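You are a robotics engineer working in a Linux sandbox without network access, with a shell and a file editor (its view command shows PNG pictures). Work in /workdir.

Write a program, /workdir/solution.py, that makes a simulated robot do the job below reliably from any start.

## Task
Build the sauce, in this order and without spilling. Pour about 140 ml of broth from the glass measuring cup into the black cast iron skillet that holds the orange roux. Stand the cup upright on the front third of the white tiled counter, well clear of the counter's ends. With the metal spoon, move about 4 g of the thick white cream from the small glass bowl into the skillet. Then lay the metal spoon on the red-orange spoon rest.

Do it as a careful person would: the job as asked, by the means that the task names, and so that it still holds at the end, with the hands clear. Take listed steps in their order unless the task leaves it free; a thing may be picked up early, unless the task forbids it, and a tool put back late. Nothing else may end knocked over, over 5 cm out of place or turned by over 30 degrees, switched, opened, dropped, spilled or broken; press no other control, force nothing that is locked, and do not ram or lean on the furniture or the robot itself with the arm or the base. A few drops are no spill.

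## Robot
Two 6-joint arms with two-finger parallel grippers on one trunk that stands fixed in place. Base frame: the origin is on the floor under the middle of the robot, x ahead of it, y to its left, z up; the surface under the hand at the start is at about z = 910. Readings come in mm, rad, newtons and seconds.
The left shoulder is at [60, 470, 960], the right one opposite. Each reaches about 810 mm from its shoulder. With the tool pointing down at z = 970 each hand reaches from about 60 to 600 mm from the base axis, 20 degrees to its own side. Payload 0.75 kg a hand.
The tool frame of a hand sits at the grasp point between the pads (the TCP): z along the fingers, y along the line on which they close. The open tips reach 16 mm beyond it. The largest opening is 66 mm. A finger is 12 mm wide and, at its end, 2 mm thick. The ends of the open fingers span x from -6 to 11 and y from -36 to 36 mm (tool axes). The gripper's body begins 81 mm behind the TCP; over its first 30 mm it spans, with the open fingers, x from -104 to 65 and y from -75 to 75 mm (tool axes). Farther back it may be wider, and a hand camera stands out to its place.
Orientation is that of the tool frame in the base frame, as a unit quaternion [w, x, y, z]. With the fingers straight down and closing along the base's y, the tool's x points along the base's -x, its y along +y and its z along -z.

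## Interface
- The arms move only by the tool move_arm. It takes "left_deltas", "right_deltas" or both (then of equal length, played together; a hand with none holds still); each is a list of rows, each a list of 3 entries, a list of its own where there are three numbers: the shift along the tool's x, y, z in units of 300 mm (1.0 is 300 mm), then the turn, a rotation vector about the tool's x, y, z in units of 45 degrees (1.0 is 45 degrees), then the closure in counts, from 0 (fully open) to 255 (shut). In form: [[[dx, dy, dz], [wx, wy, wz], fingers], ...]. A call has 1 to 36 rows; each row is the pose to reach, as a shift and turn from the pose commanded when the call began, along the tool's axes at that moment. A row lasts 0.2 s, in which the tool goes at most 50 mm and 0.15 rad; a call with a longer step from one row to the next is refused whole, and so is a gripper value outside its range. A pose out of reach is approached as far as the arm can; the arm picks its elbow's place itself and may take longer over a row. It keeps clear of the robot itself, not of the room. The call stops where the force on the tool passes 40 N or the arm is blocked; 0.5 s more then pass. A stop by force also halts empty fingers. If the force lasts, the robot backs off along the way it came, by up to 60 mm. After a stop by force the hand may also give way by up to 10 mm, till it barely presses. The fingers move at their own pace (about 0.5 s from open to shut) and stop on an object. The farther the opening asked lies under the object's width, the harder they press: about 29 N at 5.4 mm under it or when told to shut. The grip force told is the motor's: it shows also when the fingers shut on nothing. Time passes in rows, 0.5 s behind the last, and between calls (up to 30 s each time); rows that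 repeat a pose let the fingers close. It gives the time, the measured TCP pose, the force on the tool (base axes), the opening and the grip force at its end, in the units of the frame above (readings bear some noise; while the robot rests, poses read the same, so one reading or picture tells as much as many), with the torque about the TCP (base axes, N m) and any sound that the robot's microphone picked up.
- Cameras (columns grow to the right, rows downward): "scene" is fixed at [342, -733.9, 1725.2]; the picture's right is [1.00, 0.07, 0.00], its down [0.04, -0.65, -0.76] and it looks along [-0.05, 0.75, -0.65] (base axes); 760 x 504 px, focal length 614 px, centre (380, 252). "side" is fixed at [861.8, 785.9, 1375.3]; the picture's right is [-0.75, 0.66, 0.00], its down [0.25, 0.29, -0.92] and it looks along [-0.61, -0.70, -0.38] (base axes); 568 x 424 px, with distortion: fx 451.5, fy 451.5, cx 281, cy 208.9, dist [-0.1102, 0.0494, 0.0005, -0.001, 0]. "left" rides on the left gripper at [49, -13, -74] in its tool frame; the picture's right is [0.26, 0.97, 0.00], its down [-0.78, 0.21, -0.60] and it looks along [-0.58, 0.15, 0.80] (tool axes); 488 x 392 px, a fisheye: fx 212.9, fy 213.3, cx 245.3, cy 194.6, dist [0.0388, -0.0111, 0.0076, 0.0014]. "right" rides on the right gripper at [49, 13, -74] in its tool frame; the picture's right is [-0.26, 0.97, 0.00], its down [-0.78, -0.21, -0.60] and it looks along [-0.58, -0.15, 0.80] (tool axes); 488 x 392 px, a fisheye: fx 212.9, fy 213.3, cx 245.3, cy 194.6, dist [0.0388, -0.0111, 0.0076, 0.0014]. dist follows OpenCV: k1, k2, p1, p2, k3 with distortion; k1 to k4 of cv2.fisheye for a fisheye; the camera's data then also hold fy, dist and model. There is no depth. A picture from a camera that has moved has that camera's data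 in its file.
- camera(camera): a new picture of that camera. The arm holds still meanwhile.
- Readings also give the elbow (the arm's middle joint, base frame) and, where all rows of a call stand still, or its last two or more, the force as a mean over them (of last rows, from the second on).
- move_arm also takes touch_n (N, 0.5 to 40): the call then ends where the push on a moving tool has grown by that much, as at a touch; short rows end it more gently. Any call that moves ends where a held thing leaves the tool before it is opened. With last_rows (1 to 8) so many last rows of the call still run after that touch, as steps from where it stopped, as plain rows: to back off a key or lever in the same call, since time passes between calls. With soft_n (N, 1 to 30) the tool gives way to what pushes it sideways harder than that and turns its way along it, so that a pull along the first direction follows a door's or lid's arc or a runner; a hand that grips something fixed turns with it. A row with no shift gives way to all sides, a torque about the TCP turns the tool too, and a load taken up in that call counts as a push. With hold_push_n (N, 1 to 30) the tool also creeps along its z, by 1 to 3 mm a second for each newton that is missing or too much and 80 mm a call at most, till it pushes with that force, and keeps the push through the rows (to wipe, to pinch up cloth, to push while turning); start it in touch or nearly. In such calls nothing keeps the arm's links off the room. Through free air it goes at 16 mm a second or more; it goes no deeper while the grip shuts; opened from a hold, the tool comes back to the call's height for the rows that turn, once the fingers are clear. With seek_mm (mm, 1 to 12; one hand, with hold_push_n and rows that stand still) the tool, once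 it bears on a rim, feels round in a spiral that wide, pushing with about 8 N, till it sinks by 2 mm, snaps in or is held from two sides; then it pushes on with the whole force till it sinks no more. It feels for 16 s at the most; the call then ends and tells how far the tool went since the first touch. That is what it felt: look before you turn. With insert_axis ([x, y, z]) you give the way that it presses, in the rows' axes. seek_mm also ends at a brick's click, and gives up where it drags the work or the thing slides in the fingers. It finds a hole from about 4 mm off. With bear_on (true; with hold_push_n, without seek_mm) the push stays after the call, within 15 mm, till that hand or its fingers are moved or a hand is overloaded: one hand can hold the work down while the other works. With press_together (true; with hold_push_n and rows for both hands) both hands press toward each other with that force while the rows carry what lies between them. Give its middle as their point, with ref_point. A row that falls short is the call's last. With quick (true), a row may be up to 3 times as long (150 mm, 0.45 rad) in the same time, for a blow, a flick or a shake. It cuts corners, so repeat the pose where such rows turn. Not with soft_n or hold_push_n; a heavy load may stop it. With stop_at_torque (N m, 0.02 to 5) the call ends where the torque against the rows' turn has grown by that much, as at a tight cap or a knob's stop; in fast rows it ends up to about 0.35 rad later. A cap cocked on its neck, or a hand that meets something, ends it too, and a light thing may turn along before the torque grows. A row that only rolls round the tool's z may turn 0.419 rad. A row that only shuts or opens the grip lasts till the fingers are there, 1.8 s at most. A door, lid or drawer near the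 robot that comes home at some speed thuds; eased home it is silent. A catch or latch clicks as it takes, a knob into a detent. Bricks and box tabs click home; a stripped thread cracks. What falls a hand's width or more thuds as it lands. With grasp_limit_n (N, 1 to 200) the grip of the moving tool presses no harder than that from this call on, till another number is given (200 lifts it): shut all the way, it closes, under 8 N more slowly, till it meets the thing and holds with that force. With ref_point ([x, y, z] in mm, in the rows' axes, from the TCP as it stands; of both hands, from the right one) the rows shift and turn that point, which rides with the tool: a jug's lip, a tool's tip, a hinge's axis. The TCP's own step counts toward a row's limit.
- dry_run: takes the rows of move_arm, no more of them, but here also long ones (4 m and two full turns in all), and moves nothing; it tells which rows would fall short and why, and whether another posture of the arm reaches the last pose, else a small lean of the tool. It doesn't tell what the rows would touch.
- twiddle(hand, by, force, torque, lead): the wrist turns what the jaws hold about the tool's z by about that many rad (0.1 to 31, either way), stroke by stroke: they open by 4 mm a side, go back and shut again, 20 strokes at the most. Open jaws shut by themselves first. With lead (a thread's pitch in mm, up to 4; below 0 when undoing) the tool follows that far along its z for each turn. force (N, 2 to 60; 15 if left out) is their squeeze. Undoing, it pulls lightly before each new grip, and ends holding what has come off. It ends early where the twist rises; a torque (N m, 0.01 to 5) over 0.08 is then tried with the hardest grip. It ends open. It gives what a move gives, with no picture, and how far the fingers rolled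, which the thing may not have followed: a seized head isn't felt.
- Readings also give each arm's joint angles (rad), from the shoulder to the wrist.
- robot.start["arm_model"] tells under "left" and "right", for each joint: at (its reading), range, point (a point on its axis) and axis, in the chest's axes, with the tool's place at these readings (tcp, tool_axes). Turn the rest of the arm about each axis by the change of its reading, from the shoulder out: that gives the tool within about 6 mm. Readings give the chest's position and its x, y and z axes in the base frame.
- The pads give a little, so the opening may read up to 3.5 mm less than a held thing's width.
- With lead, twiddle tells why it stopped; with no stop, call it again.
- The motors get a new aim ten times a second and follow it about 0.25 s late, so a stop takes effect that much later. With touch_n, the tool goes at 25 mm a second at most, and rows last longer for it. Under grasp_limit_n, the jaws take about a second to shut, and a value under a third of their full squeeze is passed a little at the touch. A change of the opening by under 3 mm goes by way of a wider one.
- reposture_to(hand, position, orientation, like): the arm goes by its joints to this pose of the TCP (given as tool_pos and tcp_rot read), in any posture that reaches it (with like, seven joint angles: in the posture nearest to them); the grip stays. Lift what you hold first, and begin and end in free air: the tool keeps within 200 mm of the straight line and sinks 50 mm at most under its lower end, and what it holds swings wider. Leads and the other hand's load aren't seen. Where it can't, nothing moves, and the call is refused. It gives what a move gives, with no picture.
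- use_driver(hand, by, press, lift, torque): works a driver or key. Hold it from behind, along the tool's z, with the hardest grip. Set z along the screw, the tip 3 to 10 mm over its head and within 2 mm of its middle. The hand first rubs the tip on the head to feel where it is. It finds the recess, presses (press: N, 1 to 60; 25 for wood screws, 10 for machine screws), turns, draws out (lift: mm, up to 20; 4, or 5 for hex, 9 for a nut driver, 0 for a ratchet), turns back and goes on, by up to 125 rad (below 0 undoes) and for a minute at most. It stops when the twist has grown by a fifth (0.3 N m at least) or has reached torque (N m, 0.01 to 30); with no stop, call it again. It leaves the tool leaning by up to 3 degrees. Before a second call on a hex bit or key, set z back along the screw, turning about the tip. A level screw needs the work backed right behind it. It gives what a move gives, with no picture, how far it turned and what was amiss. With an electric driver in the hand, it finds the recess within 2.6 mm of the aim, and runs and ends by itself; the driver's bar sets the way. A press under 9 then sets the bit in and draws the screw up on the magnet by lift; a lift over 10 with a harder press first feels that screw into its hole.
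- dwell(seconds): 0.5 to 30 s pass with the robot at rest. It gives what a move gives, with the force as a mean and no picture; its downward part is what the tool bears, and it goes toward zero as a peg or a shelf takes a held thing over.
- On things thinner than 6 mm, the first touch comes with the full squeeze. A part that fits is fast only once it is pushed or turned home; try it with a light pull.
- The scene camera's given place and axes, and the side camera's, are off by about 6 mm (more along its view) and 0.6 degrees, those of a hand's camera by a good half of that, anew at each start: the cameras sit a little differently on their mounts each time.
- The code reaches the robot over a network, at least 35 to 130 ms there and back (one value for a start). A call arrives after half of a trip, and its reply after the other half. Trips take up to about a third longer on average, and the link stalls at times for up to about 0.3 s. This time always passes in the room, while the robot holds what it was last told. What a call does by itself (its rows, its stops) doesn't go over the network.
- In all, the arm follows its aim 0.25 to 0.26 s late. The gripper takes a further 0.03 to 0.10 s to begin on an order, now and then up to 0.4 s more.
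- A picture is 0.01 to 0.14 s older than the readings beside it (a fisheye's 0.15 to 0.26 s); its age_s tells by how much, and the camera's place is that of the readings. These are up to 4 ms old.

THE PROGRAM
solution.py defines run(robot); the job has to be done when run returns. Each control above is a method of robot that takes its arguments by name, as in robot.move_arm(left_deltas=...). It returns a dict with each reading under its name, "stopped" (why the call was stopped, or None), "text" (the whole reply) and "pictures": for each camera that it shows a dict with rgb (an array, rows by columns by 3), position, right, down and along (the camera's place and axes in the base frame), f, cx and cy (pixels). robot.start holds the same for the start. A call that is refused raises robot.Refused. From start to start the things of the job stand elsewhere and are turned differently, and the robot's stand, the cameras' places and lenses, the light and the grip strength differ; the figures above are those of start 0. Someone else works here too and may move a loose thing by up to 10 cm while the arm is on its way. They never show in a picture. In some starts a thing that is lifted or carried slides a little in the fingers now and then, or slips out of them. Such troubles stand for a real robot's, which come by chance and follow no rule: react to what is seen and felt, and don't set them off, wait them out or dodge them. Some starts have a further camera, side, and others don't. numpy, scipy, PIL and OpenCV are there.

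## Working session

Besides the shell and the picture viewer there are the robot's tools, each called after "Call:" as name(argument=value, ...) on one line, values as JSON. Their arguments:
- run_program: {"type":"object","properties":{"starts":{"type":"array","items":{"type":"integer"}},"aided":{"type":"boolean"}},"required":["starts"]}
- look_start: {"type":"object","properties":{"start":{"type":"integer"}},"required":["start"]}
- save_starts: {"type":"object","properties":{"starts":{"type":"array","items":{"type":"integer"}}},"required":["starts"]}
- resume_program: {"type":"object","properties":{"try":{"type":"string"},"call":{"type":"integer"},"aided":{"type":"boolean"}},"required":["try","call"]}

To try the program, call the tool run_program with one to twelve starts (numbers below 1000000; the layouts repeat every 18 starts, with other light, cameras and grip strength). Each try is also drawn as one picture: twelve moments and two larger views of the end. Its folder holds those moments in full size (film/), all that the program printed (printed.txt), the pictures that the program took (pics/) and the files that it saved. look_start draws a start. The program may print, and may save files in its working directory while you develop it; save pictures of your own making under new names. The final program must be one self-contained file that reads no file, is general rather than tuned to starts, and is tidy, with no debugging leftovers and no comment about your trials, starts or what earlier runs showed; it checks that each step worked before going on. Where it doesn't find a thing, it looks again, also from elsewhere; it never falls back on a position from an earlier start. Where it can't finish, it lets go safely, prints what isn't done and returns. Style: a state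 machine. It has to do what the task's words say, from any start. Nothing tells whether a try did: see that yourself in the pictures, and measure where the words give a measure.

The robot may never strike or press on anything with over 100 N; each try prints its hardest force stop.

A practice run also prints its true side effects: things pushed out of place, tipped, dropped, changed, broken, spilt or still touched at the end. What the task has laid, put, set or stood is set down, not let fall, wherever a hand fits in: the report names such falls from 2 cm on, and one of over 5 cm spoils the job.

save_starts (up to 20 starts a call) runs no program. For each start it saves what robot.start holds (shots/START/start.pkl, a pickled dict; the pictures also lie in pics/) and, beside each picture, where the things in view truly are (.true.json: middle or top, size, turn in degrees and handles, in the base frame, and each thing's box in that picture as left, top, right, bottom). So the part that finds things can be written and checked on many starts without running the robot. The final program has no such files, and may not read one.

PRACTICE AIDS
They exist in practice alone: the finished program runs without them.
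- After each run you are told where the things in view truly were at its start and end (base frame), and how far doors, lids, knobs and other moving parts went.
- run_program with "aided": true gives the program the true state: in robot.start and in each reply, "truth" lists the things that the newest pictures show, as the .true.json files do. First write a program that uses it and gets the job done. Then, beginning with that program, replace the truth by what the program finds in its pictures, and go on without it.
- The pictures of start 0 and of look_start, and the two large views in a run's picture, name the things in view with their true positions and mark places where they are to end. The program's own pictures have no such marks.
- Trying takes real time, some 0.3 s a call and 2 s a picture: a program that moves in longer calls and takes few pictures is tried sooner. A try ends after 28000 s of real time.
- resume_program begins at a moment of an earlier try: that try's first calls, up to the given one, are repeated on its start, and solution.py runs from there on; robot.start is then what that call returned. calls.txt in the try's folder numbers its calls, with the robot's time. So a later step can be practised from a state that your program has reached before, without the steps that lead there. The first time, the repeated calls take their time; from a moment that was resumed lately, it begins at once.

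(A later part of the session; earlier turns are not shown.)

```bash
cd /workdir; cat src/a_base.py src/c_fit.py
```

```text
"""Builds the sauce: pours the broth, stands the cup, adds the cream, lays the spoon on its rest.

Lengths are in mm, volumes in ml, masses in g. Named angles (yaw, pitch, roll, tilt) are in
degrees; joint angles and rotation vectors are in radians.
"""
import copy
from collections import Counter
from contextlib import suppress
from typing import Callable, NamedTuple

import cv2
import numpy as np
from scipy.spatial.transform import Rotation

BROTH_ML = 140.0
CREAM_G = 4.0
COUNTER_Z = 910.0
UP = np.array([0.0, 0.0, 1.0])


class Trouble(Exception):
    """A step did not work."""


# ---------------------------------------------------------------- geometry

def turn(vector):
    return Rotation.from_rotvec(np.asarray(vector, float)).as_matrix()


def turn_vector(matrix):
    return Rotation.from_matrix(matrix).as_rotvec()


def attitude(yaw, pitch=0.0, roll=0.0):
    """Axes whose x heads to yaw and dips by pitch, rolled about that x."""
    return Rotation.from_euler("ZYX", [yaw, pitch, roll], degrees=True).as_matrix()


def tool_axes(yaw, pitch, roll=0.0):
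    """Fingers heading to yaw and dipping by pitch; with no roll the camera is underneath."""
    return attitude(yaw, pitch + 90) @ attitude(roll)


def heading(yaw):
    return attitude(yaw)[:, 0]


def bearing(vector):
    return float(np.degrees(np.arctan2(vector[1], vector[0])))


def wrap(angle):
    return (angle + 180.0) % 360.0 - 180.0


def unit(vectors):
    return vectors / (np.linalg.norm(vectors, axis=-1, keepdims=True) + 1e-12)


def apart(a, b):
    """The level distance between two points."""
    return float(np.hypot(a[0] - b[0], a[1] - b[1]))


def grid(*ranges):
    return np.stack(np.meshgrid(*ranges), -1).reshape(-1, len(ranges)).astype(float)


def ease(count):
    t = np.arange(1, count + 1) / count
    return t * t * (3 - 2 * t)


class Pose:
    """A place and a set of axes; a @ b chains them, and pose(points) maps points."""

    def __init__(self, pos, rot=None):
        self.pos = np.array(pos, float)
        self.rot = np.eye(3) if rot is None else rot

    def __call__(self, points):
        return np.asarray(points, float) @ self.rot.T + self.pos

    def __matmul__(self, other):
        return Pose(self(other.pos), self.rot @ other.rot)

    @classmethod
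    def placing(cls, point, place, rot):
        """The pose with these axes that has one of its own points at a given place."""
        return cls(np.asarray(place, float) - rot @ np.asarray(point, float), rot)

    @classmethod
    def about(cls, point, rot, shift=(0, 0, 0)):
        """A turn about a point, and then a shift."""
        return cls.placing(point, np.add(point, shift), rot)

    def inverse(self):
        return Pose(-self.rot.T @ self.pos, self.rot.T)

    def shifted(self, shift):
        return Pose(self.pos + shift, self.rot)

    def angle_to(self, other):
        return float(np.linalg.norm(turn_vector(self.rot.T @ other.rot)))

    @property
    def yaw(self):
        return bearing(self.rot[:, 0])

    @property
    def pitch(self):
        return float(np.degrees(np.arctan2(-self.rot[2, 0], self.rot[2, 2])))


# ---------------------------------------------------------------- pictures

class View:
    """A picture of a hand's fisheye camera, with the joint angles and poses it was taken at."""

    def __init__(self, picture, angles):
        self.rgb = np.asarray(picture["rgb"], np.float32)
        self.angles, self.tool, self.pose = angles, None, None
        self.focal = np.array([picture["f"], picture.get("fy", picture["f"])])
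        self.centre = np.array([picture["cx"], picture["cy"]])
        self.dist = np.r_[1.0, picture["dist"]][::-1]
        lit = (cv2.blur(self.rgb.max(-1), (3, 3)) > 10).astype(np.uint8)
        self.clear = self.lit = cv2.erode(lit, np.ones((7, 7), np.uint8), borderValue=0) > 0

    def pixels_of(self, rays):
        across = np.hypot(rays[..., 0], rays[..., 1]) + 1e-9
        angle = np.arctan2(across, rays[..., 2])
        bent = angle * np.polyval(self.dist, angle ** 2)
        return rays[..., :2] * (bent / across)[..., None] * self.focal + self.centre

    def project(self, points):
        return self.pixels_of(self.pose.inverse()(points))

    def without(self, *bodies):
        """This view with what lies behind some bodies left out; each is the hull of its points."""
        mask = np.zeros(self.lit.shape, np.uint8)
        for points in bodies:
            cv2.fillConvexPoly(mask, cv2.convexHull(np.round(self.project(points)).astype(np.int32)), 1)
        view = copy.copy(self)
        view.clear = self.clear & (cv2.dilate(mask, np.ones((9, 9), np.uint8)) == 0)
        return view


def sample(image, pixels):
    """The image's values at an array (rows, columns, 2) of pixels; zero outside it."""
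    pixels = pixels.astype(np.float32)
    return cv2.remap(np.asarray(image, np.float32), pixels[..., 0], pixels[..., 1], cv2.INTER_LINEAR)


def straight_edges(view):
    """The planes through the camera and each straight edge: normals, lengths, middle rays."""
    grey = np.sqrt(view.rgb[..., 1:].mean(-1) * 255)
    detector = cv2.createLineSegmentDetector(cv2.LSD_REFINE_STD, 0.8, 0.6, 1.2)
    focal, half = 260.0, 300
    u, v = np.meshgrid(np.arange(-half, half + 1.0), np.arange(-half, half + 1.0))
    rays = np.dstack([u, v, np.full(u.shape, focal)])
    found = [np.zeros((0, 2, 3))]
    for aside in ([-0.45, -0.6, 0], [-0.45, 0.6, 0], [0.45, -0.6, 0], [0.45, 0.6, 0]):
        flat = sample(grey, view.pixels_of(rays @ turn(aside).T)).astype(np.uint8)
        lines = detector.detect(flat)[0]
        if lines is not None:
            ends = np.dstack([lines.reshape(-1, 2, 2) - half, np.full((len(lines), 2), focal)])
            found.append(unit(ends @ turn(aside).T))
    ends = np.concatenate(found)
    normals = np.cross(ends[:, 0], ends[:, 1])
    lengths = np.linalg.norm(normals, axis=1)
    if not len(ends):
        return normals, lengths, normals
    keep = (lengths > 0.18) & (sample(view.clear, view.pixels_of(ends)) > 0.5).all(1)
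    return unit(normals[keep]), lengths[keep], unit(ends[keep].mean(1))


# ---------------------------------------------------------------- fitting outlines

def brightness(view):
    return view.rgb.max(-1) / 255


def warmth(view):
    """Near 1 for broth, roux and the spoon rest; near 0 for white, grey and black."""
    red, blue = view.rgb[..., 0], view.rgb[..., 2]
    return (red - blue) / (red + 40)


def glow(view):
    """High for what is both bright and orange."""
    return (view.rgb[..., 0] - view.rgb[..., 2]) / 255


def yellowness(view):
    """Near 1 for broth and roux, near 0 for the spoon rest and for white."""
    green, blue = view.rgb[..., 1], view.rgb[..., 2]
    return np.clip((green - blue) / (green + 40) - 0.2, 0, 1) * 1.6


def redness(view):
    """Near 1 for the spoon rest, near 0 for broth and for white."""
    red, green = view.rgb[..., 0], view.rgb[..., 1]
    return np.clip((red - green) / (red + 40) - 0.15, 0, 1) * 2


def circle(radius, z, count=72, span=(0, 360)):
    """Points of a level circle, anticlockwise from above."""
    angles = np.radians(np.linspace(*span, count))
    return np.column_stack([radius * np.cos(angles), radius * np.sin(angles), np.full(count, float(z))])


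def polyline(corners, spacing):
    corners = np.asarray(corners, float)
    way = np.r_[0, np.cumsum(np.linalg.norm(np.diff(corners, axis=0), axis=1))]
    at = np.linspace(0, way[-1], int(way[-1] / spacing) + 2)
    return np.column_stack([np.interp(at, way, corners[:, k]) for k in range(3)])


def mirrored(profile, spacing):
    """The outline, anticlockwise from above, given by rows of x, half width and height."""
    half = np.array(profile, float)
    return polyline(np.vstack([half * [1, -1, 1], half[::-1]]), spacing)


def edge_field(image, seen, sign, contrast):
    """The slope of an image as a complex number of size up to 1, with its angle doubled if it has no sign."""
    slope = (cv2.Sobel(image, -1, 1, 0) + 1j * cv2.Sobel(image, -1, 0, 1)) * seen / (4 * contrast)
    slope = slope / np.sqrt(np.abs(slope) ** 2 + 1)
    slope = slope * sign if sign else slope ** 2
    return [cv2.GaussianBlur(part, (0, 0), 0.7) for part in (slope.real, slope.imag)]


class Edge:
    """A curve that should lie on an edge of an image.

    curve(values) gives its points, anticlockwise as the camera sees them. Outwards the image
    rises (sign 1), falls (-1) or does either (0). shown(values) tells which points nothing hides.
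    """

    def __init__(self, view, image, curve, sign, contrast, shown=None):
        self.view, self.curve, self.sign, self.contrast, self.shown = view, curve, sign, contrast, shown
        self.image = cv2.GaussianBlur(np.asarray(image, np.float32), (0, 0), 0.7)
        self.clear = view.clear.astype(np.float32)

    def pixels(self, values):
        pixels = self.view.project(self.curve(values))
        return (pixels[1:] + pixels[:-1]) / 2

    def normals(self, values):
        return unit(np.diff(self.view.project(self.curve(values)), axis=0))[:, ::-1] * [-1, 1]

    def unhidden(self, values):
        shown = np.ones(len(self.curve(values)), bool) if self.shown is None else self.shown(values)
        return shown[1:] & shown[:-1]

    def agreement(self, values, changes):
        """How much edge runs along the curve, for each of many small changes of the values."""
        pixels, normals = self.pixels(values), self.normals(values) @ [1, 1j]
        slope = np.array([self.pixels(values + step) - pixels for step in np.eye(len(values)) * 1e-3]) / 1e-3
        trials = pixels + np.tensordot(changes, slope, 1)
        normals = normals ** (1 if self.sign else 2) * self.unhidden(values)
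        real, imaginary = edge_field(self.image, self.clear, self.sign, self.contrast)
        return sample(real, trials) @ normals.real + sample(imaginary, trials) @ normals.imag

    def search(self, values, reach):
        """For each point: its outward normal, the edge's pixel, whether it is in view, and its weight."""
        offsets = np.arange(-reach - 1.5, reach + 1.6, 0.5)
        middles, normals = self.pixels(values), self.normals(values)
        lines = middles[:, None] + normals[:, None] * offsets[:, None]
        clear, profile = sample(self.clear, lines) > 0.5, sample(self.image, lines)
        visible = clear[:, np.abs(offsets) <= 3].all(1) & self.unhidden(values)
        rise = (profile[:, 4:] - profile[:, :-4]) * clear[:, 2:-2]
        rise, offsets = np.abs(rise) if self.sign == 0 else self.sign * rise, offsets[2:-2]
        before, at, after = rise[:, :-2], rise[:, 1:-1], rise[:, 2:]
        merit = (at >= before) * (at > after) * np.sqrt(np.maximum(at, 0)) / (1 + (offsets[1:-1] / reach) ** 2)
        pick = np.arange(len(merit)), merit.argmax(1)
        finer = (after - before)[pick] / (4 * np.maximum((2 * at - before - after)[pick], 1e-6))
        found = middles + normals * (offsets[1:-1][pick[1]] + np.clip(finer, -0.25, 0.25))[:, None]
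        weight = np.clip(at[pick] / self.contrast - 0.5, 0, 1) * (merit[pick] > 0) * visible
        return normals, found, visible, weight


class Fit:
    """Moves a model's values, which are expected within their spread, until its curves lie on their edges.

    support tells for each edge what share of its points in view found it, and seen what share is in view.
    """

    def __init__(self, edges, expected, spread, tries=5, reaches=(4, 3, 2, 2)):
        self.edges, self.expected, self.spread = edges, np.array(expected, float), np.array(spread, float)
        draws = np.random.default_rng(0).normal(size=(6000, len(spread)))
        merits = sum(edge.agreement(self.expected, draws * self.spread) for edge in edges)
        starts = self.expected + self.spread * draws[np.argsort(-merits)[:tries]]
        self.values = max((self.descend(start, reaches) for start in [self.expected, *starts]), key=self.merit)
        tallies = [self.tally(edge, self.values) for edge in edges]
        self.support = [float(hits.sum() / max(visible.sum(), 1)) for hits, visible in tallies]
        self.seen = [float(visible.mean()) for _, visible in tallies]

    @staticmethod
    def tally(edge, values):
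        normals, found, visible, weight = edge.search(values, 2)
        return weight * np.exp(-((edge.pixels(values) - found) * normals).sum(1) ** 4 / 2), visible

    def merit(self, values):
        hits = sum(self.tally(edge, values)[0].sum() for edge in self.edges)
        return hits - 0.5 * (((values - self.expected) / self.spread) ** 2).sum()

    def descend(self, values, reaches):
        for reach in reaches:
            searches = [edge.search(values, reach) for edge in self.edges]
            normals, found, _, weights = (np.concatenate(part) for part in zip(*searches))

            def misses(at):
                return ((np.concatenate([edge.pixels(at) for edge in self.edges]) - found) * normals).sum(1)

            miss = misses(values)
            slope = np.column_stack([misses(values + 0.01 * step) - miss for step in np.diag(self.spread)]) / 0.01
            shift = np.zeros(len(values))
            for width in (1.0, 0.6, 0.4, 0.3):
                weight = weights / (1 + ((miss + slope @ shift) / (width * reach)) ** 2) ** 2 / (0.5 * reach) ** 2
                shift = -np.linalg.solve((slope.T * weight) @ slope + np.eye(len(values)),
                                         slope.T @ (weight * miss) + (values - self.expected) / self.spread)
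            values = values + shift * self.spread
        return values
```

```bash
cd /workdir; cat src/e_find.py src/b_arm.py
```

```text
# ---------------------------------------------------------------- finding things on the counter

SURE = 0.5
CUP_SETBACK = 132.0


class Outline(NamedTuple):
    """A closed curve of a thing, and how it shows: see Edge."""
    points: np.ndarray
    image: Callable
    sign: int
    contrast: float


class Sighting(NamedTuple):
    sureness: float
    pose: Pose


def standing(place, yaw=0.0):
    return Pose([place[0], place[1], COUNTER_Z], attitude(yaw))


def top_view(view, image, xs, ys, z):
    """An image as it lies on a level plane, with rows along y, and where the camera sees that plane well."""
    x, y = np.meshgrid(xs, ys)
    points = np.dstack([x, y, np.full(x.shape, z)])
    pixels, rays = view.project(points), unit(view.pose.pos - points)
    return sample(image, pixels), (sample(view.clear, pixels) > 0.99) & (rays[..., 2] > 0.55)


class Shape:
    """A thing that stands on the counter, known by its outlines."""

    CELL = 2.0

    def __init__(self, name, outlines, turns=False):
        self.name, self.outlines, self.turns = name, outlines, turns
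        self.radius = max(np.linalg.norm(outline.points[:, :2], axis=1).max() for outline in outlines)

    def edges(self, view, pose_of):
        return [Edge(view, outline.image(view), lambda values, points=outline.points: pose_of(values)(points),
                     outline.sign, outline.contrast) for outline in self.outlines]

    def match(self, view, middle, reach, yaws):
        """The pose near a point at which the outlines run along the most edges."""
        rim = int(self.radius / self.CELL) + 2
        cells = np.arange(-int(reach / self.CELL) - rim, int(reach / self.CELL) + rim + 1) * self.CELL
        layers = []
        for outline in self.outlines:
            image = cv2.GaussianBlur(outline.image(view), (0, 0), 0.7)
            flat, seen = top_view(view, image, middle[0] + cells, middle[1] + cells,
                                  middle[2] + outline.points[:, 2].mean())
            seen = cv2.erode(seen.astype(np.float32), np.ones((3, 3)))
            layers.append(edge_field(flat, seen, outline.sign, outline.contrast) + [seen])
        best = -1.0, None
        for yaw in yaws:
            along = shown = 0
            for outline, layer in zip(self.outlines, layers):
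                points = outline.points[:, :2] @ [1, 1j] * np.exp(1j * np.radians(yaw)) / self.CELL
                normals = np.exp(1j * np.angle(-1j * np.diff(points)) * (1 if outline.sign else 2))
                spots = np.round((points[1:] + points[:-1]) / 2) + rim * (1 + 1j)
                kernels = np.zeros((2 * rim + 1, 2 * rim + 1, 3), np.float32)
                np.add.at(kernels, (spots.imag.astype(int), spots.real.astype(int)),
                          np.column_stack([normals.real, normals.imag, np.abs(normals)]) / len(spots))
                sums = [cv2.matchTemplate(layer[k], kernels[..., k], cv2.TM_CCORR) for k in range(3)]
                along, shown = along + sums[0] + sums[1], shown + sums[2]
            scores = along / (0.6 * shown + 0.4 * len(layers))
            row, column = np.unravel_index(scores.argmax(), scores.shape)
            if scores[row, column] > best[0]:
                best = scores[row, column], Pose(middle + [cells[rim + column], cells[rim + row], 0], attitude(yaw))
        return best[1]

    def fit(self, view, guess, enough=0.6):
        """How sure it is that the thing stands near a guess, if that much of it is in view, and its pose."""
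        def pose_of(values):
            return Pose(guess.pos + values[:3], attitude(guess.yaw + values[3]))

        fit = Fit(self.edges(view, pose_of), np.zeros(4), [2.5, 2.5, 2, 1.5 if self.turns else 0.01])
        sureness = np.prod(fit.support) ** (1 / len(fit.support)) * min(1, np.mean(fit.seen) / enough)
        return Sighting(float(sureness), pose_of(fit.values))

    def sight(self, view, guess=None, enough=0.6):
        """The thing as one view shows it: near the guess if it is still there, else anywhere."""
        near = Sighting(0.0, None) if guess is None else self.fit(view, guess, enough)
        if near.sureness > 0.7:
            return near
        yaws = range(0, 360, 4) if self.turns else [0]
        found = self.fit(view, self.match(view, standing(view.pose.pos).pos, 260, yaws))
        return found if found.sureness >= 1.2 * near.sureness else near


def bare_counter(views, xs, ys):
    """Where any of the views shows plain white counter, with rows along y."""
    bare = np.zeros((len(ys), len(xs)), bool)
    for view in views:
        light, seen = top_view(view, cv2.medianBlur(brightness(view), 5), xs, ys, COUNTER_Z)
        if seen.any():
            warm = top_view(view, cv2.medianBlur(warmth(view), 5), xs, ys, COUNTER_Z)[0]
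            bare |= seen & (light > 0.6 * np.percentile(light[seen], 85)) & (warm < 0.3)
    return bare


def place_for_cup(views, cup, pan):
    """The free spot nearest to the cup that is in the counter's front third and far from its ends."""
    cell = 4.0
    xs, ys = np.arange(100, 600, cell), cup.pos[1] + np.arange(-400, 400, cell)
    x, y = np.meshgrid(xs, ys)
    bare = bare_counter(views, xs, ys) | (np.hypot(x - cup.pos[0], y - cup.pos[1]) < 85)
    share = bare.mean(0)
    edge = int(np.argmax(share[4:] - share[:-4])) + 2
    middle = min(edge + int(CUP_SETBACK / cell), len(xs) - 1)
    room = cv2.distanceTransform(bare.astype(np.uint8), cv2.DIST_L2, 5)[:, middle] * cell
    run = np.r_[ys[bare[:, edge + 5:middle].mean(1) > 0.7], pan.pos[1]]
    fits = (room > 70) & (ys > run.min() + 170) & (ys < run.max() - 170)
    if not fits.any():
        raise Trouble("no free spot is seen on the front of the counter")
    return np.array([xs[middle], min(ys[fits], key=lambda at: abs(at - cup.pos[1])), COUNTER_Z])
# ---------------------------------------------------------------- arms

JOINTS = [0, 1, 3, 4, 5, 6]
OPEN, AJAR, SHUT = 0, 130, 255
FINGERTIP = np.array([5.3, 0.0, 16.0])
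FINGER_END = np.array([[15.6, 44.2, -10], [10.4, 32.9, 16], [0.3, 32.8, 16], [-8.4, 35.0, -10]])
FINGER = np.vstack([[[-25, 95, -70], [10, 95, -55], [24, 72, -30], [25, 60, -22], [17.5, 48, -19]], FINGER_END,
                    [[-28, 39, -68], [-25, 95, -70]]])
BODY_ROW = 330


def fit_mount(views, mount):
    """The camera's pose on the hand, from the ends of the open fingers against the brightest background."""
    view = copy.copy(views[0])
    view.pose, view.clear = mount, view.lit
    image = np.max([brightness(each) for each in views], 0)

    def moved(values):
        return mount @ Pose(values[:3], turn(values[3:]))

    def finger(side):
        outline = polyline(FINGER_END * [1, side, 1], 2.5)[::side]
        return Edge(view, image, lambda values: (mount @ moved(values).inverse())(outline), 1, 0.1)

    fit = Fit([finger(1), finger(-1)], np.zeros(6), [3, 3, 6, 0.005, 0.005, 0.005])
    if min(fit.support) < 0.5:
        raise Trouble("the fingers do not show against the counter")
    return moved(fit.values)


def fit_offsets(chain, mount, views):
    """Six joint offsets and a turn of the camera that make the room's straight edges square."""
    spread = np.radians([0.8, 0.4, 0.4, 3.0, 3.0, 3.0, 0.2, 0.2, 0.2])
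    edges = [straight_edges(view) for view in views]
    lengths = np.concatenate([length for _, length, _ in edges])
    if len(lengths) < 30:
        raise Trouble("too few straight edges are in view")

    def state(offsets):
        parts = []
        for view, (normals, _, middles) in zip(views, edges):
            tool, slope = chain.motion(view.angles + offsets[:6])
            rot = tool.rot @ turn(offsets[6:]) @ mount.rot
            planes = normals @ rot.T
            parts.append((planes, np.cross(planes[:, None], np.eye(3)) @ np.hstack([slope[3:], tool.rot]),
                          middles @ rot.T))
        planes, slopes, middles = (np.concatenate(part) for part in zip(*parts))
        return planes, slopes, np.hypot(0.0012 / lengths[:, None] * np.sqrt(1 - middles ** 2), 0.002)

    offsets, rows = np.zeros(9), np.arange(len(lengths))
    planes, slopes, sigma = state(offsets)
    trials = np.radians(grid(*[np.arange(-10.5, 11, 1.5)] * 3))
    miss = (planes + np.einsum("nkj,tj->tnk", slopes[..., 3:6], trials)) / np.hypot(sigma, 0.016)
    offsets[3:6] = trials[(np.exp(-0.5 * miss ** 2).max(-1) @ lengths ** 1.5).argmax()]
    for step in range(25):
        planes, slopes, sigma = state(offsets)
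        width = np.hypot(sigma, 0.016 * 0.8 ** step)
        axis = np.abs(planes / width).argmin(1)
        miss, width, slope = planes[rows, axis], width[rows, axis], slopes[rows, axis]
        weight = np.exp(-0.125 * (miss / width) ** 2) / width ** 2
        offsets -= np.linalg.solve((slope.T * weight) @ slope + np.diag(spread ** -2),
                                   slope.T @ (weight * miss) + offsets / spread ** 2)
    return offsets


class Chain:
    """The kinematics of one arm."""

    def __init__(self, start, side):
        model = start["arm_model"][side]
        chest = Pose(start["chest position"], np.array(start["chest axes"]).T)
        self.zero = np.array(model["at"])[JOINTS]
        self.low, self.high = np.array(model["range"])[JOINTS].T
        self.points = chest(np.array(model["point"])[JOINTS])
        self.axes = unit(np.array(model["axis"])[JOINTS] @ chest.rot.T)
        self.tool = chest @ Pose(model["tcp"], turn(turn_vector(np.array(model["tool_axes"]).T)))
        self.shoulder = self.points[0]

    def motion(self, angles):
        """The tool's pose and its Jacobian."""
        link, axes, points = Pose([0, 0, 0]), [], []
        turns = turn(self.axes * (angles - self.zero)[:, None])
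        for axis, point, rot in zip(self.axes, self.points, turns):
            axes.append(link.rot @ axis)
            points.append(link(point))
            link = link @ Pose.about(point, rot)
        tool = link @ self.tool
        return tool, np.hstack([np.cross(axes, tool.pos - points), axes]).T

    def forward(self, angles):
        return self.motion(angles)[0]

    def inverse(self, goal, seed, margin=0.0):
        """The joint angles nearest to the goal, and whether they reach it."""
        angles, scale = np.array(seed, float), np.array([300, 300, 300, 1, 1, 1.0])
        for _ in range(40):
            tool, slope = self.motion(angles)
            miss = np.r_[goal.pos - tool.pos, turn_vector(goal.rot @ tool.rot.T)] / scale
            if np.abs(miss).max() < 2e-4:
                break
            slope = slope / scale[:, None]
            step = slope.T @ np.linalg.solve(slope @ slope.T + 1e-4 * np.eye(6), miss)
            step *= min(1, 0.4 / (np.abs(step).max() + 1e-12))
            angles = np.clip(angles + step, self.low + margin, self.high - margin)
        return angles, np.abs(miss).max() < 1e-3


class Arm:
    """Moves one hand in true coordinates, making up for joint offsets, sag and friction."""

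    FRICTION_BAND = np.array([0.005, 0.011, 0.008, 0.005, 0.005, 0.006])

    def __init__(self, robot, side):
        self.robot, self.side = robot, side
        self.chain = Chain(robot.start, side)
        self.reply, self.grip = robot.start, OPEN
        self.offsets, self.calibrated = np.zeros(6), False
        self.lag = np.column_stack([np.zeros(6), self.FRICTION_BAND])
        self.lag_cov = np.array([np.diag([0.006 ** 2, 0.002 ** 2])] * 6)
        self.sense = np.zeros(6)
        self.commanded, self.aim = self.reading(), self.reading()
        picture = robot.start["pictures"][side]
        axes = turn(turn_vector(np.column_stack([picture["right"], picture["down"], picture["along"]])))
        self.mount = Pose([48.7, 13.0 if side == "right" else -13.0, -74.0], self.pose().rot.T @ axes)

    def reading(self):
        w, x, y, z = self.reply[f"{self.side}_tcp_rot"]
        told = Pose(self.reply[f"{self.side}_tool_pos"], Rotation.from_quat([x, y, z, w]).as_matrix())
        return self.chain.inverse(told, np.array(self.reply[f"{self.side}_joint angles"])[JOINTS], -0.3)[0]

    def pose(self):
        return self.chain.forward(self.reading() + self.offsets)

    def goal(self):
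        return self.chain.forward(self.aim)

    def width(self):
        return self.reply[f"{self.side}_width"]

    def look(self):
        picture = self.robot.camera(camera=self.side)["pictures"][self.side]
        view = View(picture, self.reading())
        self.place(view)
        return view

    def place(self, view):
        """Gives a view its pose, and hides the fingers in it."""
        view.tool = self.chain.forward(view.angles + self.offsets)
        view.pose = view.tool @ self.mount
        view.clear = view.lit & ~self.finger_mask(view)

    def finger_mask(self, view):
        mask = np.zeros(view.lit.shape, np.uint8)
        for side in (1, -1):
            outline = (FINGER - [0, (66 - self.width()) / 2, 0]) * [1, side, 1]
            pixels = view.project(view.tool(polyline(outline, 4)))
            cv2.fillPoly(mask, [np.round(pixels).astype(np.int32)], 1)
        mask[BODY_ROW:] = 1
        return cv2.dilate(mask, np.ones((7, 7), np.uint8)) > 0

    def calibrate(self, views):
        """Finds the camera's place from the open fingers, and the joint offsets from the room's edges."""
        self.mount = fit_mount(views, self.mount)
        for view in views:
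            self.place(view)
        found = fit_offsets(self.chain, self.mount, views)
        self.aim = self.aim + found[:6]
        self.chain.low, self.chain.high = self.chain.low + found[:6], self.chain.high + found[:6]
        self.offsets, self.calibrated = found[:6], True
        self.mount = Pose.placing(self.mount.inverse()(FINGERTIP), FINGERTIP, turn(found[6:]) @ self.mount.rot)
        for view in views:
            self.place(view)

    def solve(self, goal, margin=0.03):
        """Joint angles for a pose, elbow up; None where there are none."""
        swing = np.sign(self.chain.axes[0, 2]) * np.radians(bearing(goal.pos - self.chain.shoulder))
        for roll in (self.aim[5], -2, 0, 2):
            angles, reached = self.chain.inverse(goal, [swing, 0, 1.5, 0, 1.3, roll], margin)
            if reached and abs(angles[3]) < 2.2:
                return angles
        return None

    def send(self, commands, **options):
        """Plays joint commands as rows; tells whether all of them ran."""
        limit = np.array([47, 0.14]) * (3 if options.get("quick") else 1)
        rows, last = [], self.commanded
        for angles in commands:
            a, b = self.chain.forward(last), self.chain.forward(angles)
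            excess = (np.array([np.linalg.norm(b.pos - a.pos), a.angle_to(b)]) / limit).max()
            parts = 1 if excess < 1 else int(np.ceil(1.3 * excess))
            rows += [last + (angles - last) * (k + 1) / parts for k in range(parts)]
            last = angles
        for first in range(0, len(rows), 36):
            back = self.chain.forward(self.commanded).inverse()
            steps = [back @ self.chain.forward(angles) for angles in rows[first:first + 36]]
            deltas = [[(step.pos / 300).tolist(), (turn_vector(step.rot) * 4 / np.pi).tolist(), self.grip]
                      for step in steps]
            self.reply = self.robot.move_arm(**{f"{self.side}_deltas": deltas}, **options)
            self.commanded = rows[first:first + 36][-1]
            if self.reply["stopped"] or "out of reach" in self.reply["text"]:
                self.commanded = self.reading()
                self.aim = self.commanded + self.offsets
                self.lag_cov[:, 0, 0] += 0.01 ** 2
                return False
        return True

    def follow(self, aims, hold=1, learn=True, **options):
        """Follows true joint angles, and learns from the lag that is left at the end."""
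        before = last = self.reading() + self.offsets
        commands = []
        for aim in aims:
            moved = np.abs(aim - last) > 0.0015
            self.sense = np.where(moved, np.sign(aim - last), self.sense)
            last = np.where(moved, aim, last)
            commands.append(aim - self.offsets - self.lag[:, 0] + 0.85 * self.sense * self.lag[:, 1])
        self.aim = aims[-1]
        if not self.send(commands + commands[-1:] * hold, **options):
            raise Trouble(f"the {self.side} arm was stopped ({self.reply['stopped'] or 'out of reach'})")
        if learn:
            lag = self.reading() - self.commanded
            self.lag_cov[:, 0, 0] += (0.002 + 0.01 * min(0.5, np.abs(self.aim - before)[1:].max())) ** 2
            for joint, cov in enumerate(self.lag_cov):
                row = np.array([1, -self.sense[joint]])
                gain = cov @ row / (row @ cov @ row + 0.002 ** 2)
                self.lag[joint] += gain * (lag[joint] - row @ self.lag[joint])
                cov -= np.outer(gain, row @ cov)

    def trace(self, poses, **options):
        """Goes through tool poses, one to a row."""
        aims = [self.aim]
        for pose in poses:
            angles, reached = self.chain.inverse(pose, aims[-1])
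            if not reached:
                raise Trouble(f"the {self.side} arm cannot reach {np.round(pose.pos)}")
            aims.append(angles)
        self.follow(aims[1:], **options)

    def go(self, goal, about=(0, 0, 0), step=35.0, swivel=0.11, **options):
        """Moves so that one point of the tool's frame runs along a straight line."""
        start = self.goal()
        a, b, twist = start(about), goal(about), turn_vector(start.rot.T @ goal.rot)
        way = np.linalg.norm(b - a) + np.linalg.norm(about) * np.linalg.norm(twist)
        count = int(np.ceil(1.5 * max(1, way / step, np.linalg.norm(twist) / swivel)))
        self.trace([Pose.placing(about, a + (b - a) * t, start.rot @ turn(twist * t)) for t in ease(count)],
                   **options)

    def swing(self, goal, pace=1.0):
        """Moves through free air by the joints."""
        end = self.solve(goal)
        if end is None:
            raise Trouble(f"the {self.side} arm cannot reach {np.round(goal.pos)}")
        poses = [self.chain.forward(self.aim + (end - self.aim) * t) for t in np.linspace(0, 1, 21)]
        rows = 20 * max(max(np.linalg.norm(a.pos - b.pos) / 100, a.angle_to(b) / 0.35)
                        for a, b in zip(poses, poses[1:]))
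        self.follow([self.aim + (end - self.aim) * t for t in ease(int(1.5 * rows / pace) + 2)], quick=True)

    def settle(self, within=1.5):
        for _ in range(3):
            now, goal = self.pose(), self.goal()
            if np.linalg.norm(now.pos - goal.pos) < within and now.angle_to(goal) < 0.012:
                break
            self.follow([self.aim])

    def set_grip(self, grip, rows=3):
        self.grip = grip
        self.send([self.commanded] * rows)
```

```bash
cd /workdir; cat src/d_cup.py src/f_spoon.py
```

```text
# ---------------------------------------------------------------- the skillet, the cup and its broth
# The cup's frame stands on the middle of its foot, with x toward the spout. The fingers pinch the
# handle's bar, and the cup's wall leans on their tips.

PAN = Shape("skillet", [Outline(circle(105.5, 16), glow, -1, 0.08), Outline(circle(127, 51), brightness, 1, 0.08)])

CUP_RIM = (47.8, 96.8)
CUP_BEAD = (46.5, 92.5, 2.3)
CUP_LIP = np.array([56.0, 0.0, 96.0])
CUP_BRIM = (44.5, 96.5)
CUP_BAR = np.array([-65.0, 0.0, 67.0])
CUP_TAPER = 0.108
CUP_BODY = np.vstack([circle(52, 97, 24), circle(40, 0, 24), CUP_LIP])
CUP_SPOUT = [(41.4, 23.9, 96.8), (46.5, 17, 96.8), (53, 9.3, 96.5), (57, 4, 96), (58, 0, 96)]
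CUP_HANDLE = [(-52, 6, 82), (-69, 6, 76), (-72, 3, 72), (-72, 0, 72)]
CUP_GRASP = Pose.placing(FINGERTIP, [-45.8, 0, 34], tool_axes(0, 60, 180))
CUP_FROM_ABOVE = Shape("measuring cup", [
    Outline(circle(*CUP_RIM, 60, (30, 330)), brightness, 1, 0.08),
    Outline(mirrored(CUP_SPOUT, 3), brightness, 1, 0.08),
    Outline(mirrored(CUP_HANDLE, 3)[::-1], brightness, 1, 0.05)], turns=True)


def cup_radius(level):
    return 33.5 + CUP_TAPER * level


def cup_volume(level):
    return np.pi * (cup_radius(level) ** 3 - cup_radius(8) ** 3) / (3000 * CUP_TAPER)


def cup_level(volume):
    return ((volume * 3000 * CUP_TAPER / np.pi + cup_radius(8) ** 3) ** (1 / 3) - cup_radius(0)) / CUP_TAPER


def held_volume(tilt):
    """What the cup can hold when it is tipped toward its spout."""
    slope = np.tan(np.radians(tilt))
    swell = (1 - (CUP_TAPER * slope) ** 2) ** -0.5
    level = CUP_BRIM[1] - CUP_BRIM[0] * slope
    return cup_volume(level + cup_radius(level) * (swell - 1) / CUP_TAPER)


def tilt_holding(volume):
    tilts = np.linspace(65, 0, 131)
    return float(np.interp(volume, held_volume(tilts), tilts))


def cup_shape(level):
    return Shape("measuring cup", [Outline(circle(cup_radius(level), level), yellowness, -1, 0.15),
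                                   Outline(circle(*CUP_RIM), brightness, 1, 0.08)])


def broth_edge(view, state):
    """The edge of the broth, as far as it is seen through the cup's mouth.

    state(values) gives the cup's pose, the level, and the two slopes of the sloshing surface.
    """
    def ring(values):
        cup, level, slosh = state(values)
        spokes, up = circle(1, 0, 90), np.r_[slosh, 1] @ cup.rot
        drop = spokes @ up / up[2]
        radius = cup_radius(level) / (1 + CUP_TAPER * drop)
        return cup(spokes * radius[:, None] + np.outer(level - radius * drop, UP))

    def shown(values):
        back = state(values)[0].inverse()
        points, eye = back(ring(values)), back(view.pose.pos)
        mouth = points + (eye - points) * ((CUP_RIM[1] - points[:, 2]) / (eye[2] - points[:, 2]))[:, None]
        return np.linalg.norm(mouth[:, :2], axis=1) < 43

    return Edge(view, warmth(view), ring, -1, 0.1, shown)


def bead_edge(view, state):
    """The inner outline of the rim's near side, which is dark against the broth."""
    middle = circle(*CUP_BEAD[:2], 50, (115, 245))
    along = np.cross(UP, middle)

    def outline(values):
        cup = state(values)[0]
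        return cup(middle + CUP_BEAD[2] * unit(np.cross(cup.inverse()(view.pose.pos) - middle, along)))

    return Edge(view, brightness(view), outline, -1, 0.1)


def measure_standing_cup(view, guess, level):
    """The cup's pose and the broth's level, from a view straight above it."""
    def state(values):
        return guess.shifted(values[:3]), values[3], [0, 0]

    rim = Edge(view, brightness(view), lambda values: state(values)[0](circle(*CUP_RIM)), 1, 0.08)
    fit = Fit([rim, broth_edge(view, state)], [0, 0, 0, level], [3, 3, 2, 8])
    if min(fit.support) < SURE or min(fit.seen) < 0.6:
        raise Trouble("the cup does not stand under the camera")
    middle = state(fit.values)[0].pos
    sighting = CUP_FROM_ABOVE.fit(view, CUP_FROM_ABOVE.match(view, middle, 2, range(0, 360, 2)))
    if sighting.sureness < SURE:
        raise Trouble("the cup's spout and handle are not seen")
    return Pose(middle, sighting.pose.rot), float(fit.values[3])


def measure_held_cup(view, hold, level, level_spread, spread):
    """The cup's pose in the hand and the broth's level, and how well the view bears them out."""
    def held(values):
        return hold @ Pose.about(CUP_BAR, attitude(*values[3:6]), values[:3])

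    def state(values):
        return view.tool @ held(values), values[6], values[7:]

    fit = Fit([broth_edge(view, state), bead_edge(view, state)], [0, 0, 0, 0, 0, 0, level, 0, 0],
              [*spread, level_spread, 0.02, 0.02])
    return held(fit.values), float(fit.values[6]), float(np.sqrt(np.prod(fit.support)))


# ---------------------------------------------------------------- the spoon, its rest and the cream
# The spoon's frame lies on the counter under its middle, with x toward the tip; the rest's x points to its head.

SPOON_HANDLE = [(30, 2.9, 16), (16, 2.6, 17.5), (0, 2.8, 15.5), (-40, 4.4, 10), (-70, 5.3, 5.5), (-88, 5.2, 3),
                (-93, 4, 2), (-94.5, 0, 2)]
SPOON_HEAD = [(x, half, 14.5) for x, half in [
    (33.5, 0), (35.4, 6.9), (40.2, 12.9), (46, 16.4), (53, 18.9), (60, 19.8), (68, 19.2), (76, 17.1), (84, 13.5),
    (90, 9.3), (93.5, 4.7), (94.5, 0)]]
REST_RIM = [(x, half, 12) for x, half in [
    (-115, 0), (-113, 9), (-107, 17), (-98, 21.5), (-90, 22), (-40, 23), (-15, 24), (0, 27), (15, 33), (30, 40.5),
    (45, 46), (65, 49), (82, 46.5), (97, 38), (108, 25), (114, 10), (115, 0)]]
SPOON_TIP = np.array([94.5, 0.0, 14.5])
SPOON_DISH = np.array([62.0, 0.0, 4.0])
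SPOON_PINCH = np.array([6.0, 0.0, 16.0])
SPOON_GRASP = Pose.placing(FINGERTIP, [6, 0, 7.5], tool_axes(180, 115))
CREAM_Z = 29.7

SPOON = Shape("spoon", [Outline(mirrored(SPOON_HANDLE, 5), brightness, 0, 0.06),
                        Outline(mirrored(SPOON_HEAD, 3), brightness, 0, 0.06)], turns=True)
REST = Shape("spoon rest", [Outline(mirrored(REST_RIM, 6), redness, -1, 0.15)], turns=True)
BOWL = Shape("bowl of cream", [Outline(circle(46.8, CREAM_Z), brightness, -1, 0.02),
                               Outline(circle(56.8, 43.2), brightness, 1, 0.03)])


def measure_held_spoon(view, hold, spread):
    """The spoon's pose in the hand, and how well the view bears it out."""
    def held(values):
        return hold @ Pose.about(SPOON_PINCH, attitude(*values[3:]), values[:3])

    curves = [mirrored(SPOON_HEAD, 2), polyline(SPOON_HANDLE[:2], 2), polyline(SPOON_HANDLE[:2], 2) * [1, -1, 1]]
    edges = [Edge(view, brightness(view), lambda values, curve=curve: (view.tool @ held(values))(curve), 0, 0.05)
             for curve in curves]
    fit = Fit(edges, np.zeros(6), spread)
    return held(fit.values), fit.support[0] * min(1, fit.seen[0] / 0.5)


def cream_on_spoon(view, hold):
    """The mass of the drop of cream in the spoon's head, from the size of its outline."""
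    spoon = view.tool @ hold

    def outline(values):
        x, y, width, stretch = values
        return spoon(circle(width, 0, 48) * [stretch, 1, 1] + [x, y, 11])

    edge = Edge(view, brightness(view), outline, -1, 0.06)
    fits = [Fit([edge], [66, 0, width, 1.15], [4, 1.5, 1.5, 0.12], tries=2) for width in (7, 9.5, 12, 14.5)]
    fit = max(fits, key=lambda each: each.support[0])
    if fit.support[0] < 0.6:
        return 0.0
    return 3.0 * (fit.values[2] / 11.0) ** 4.5
```

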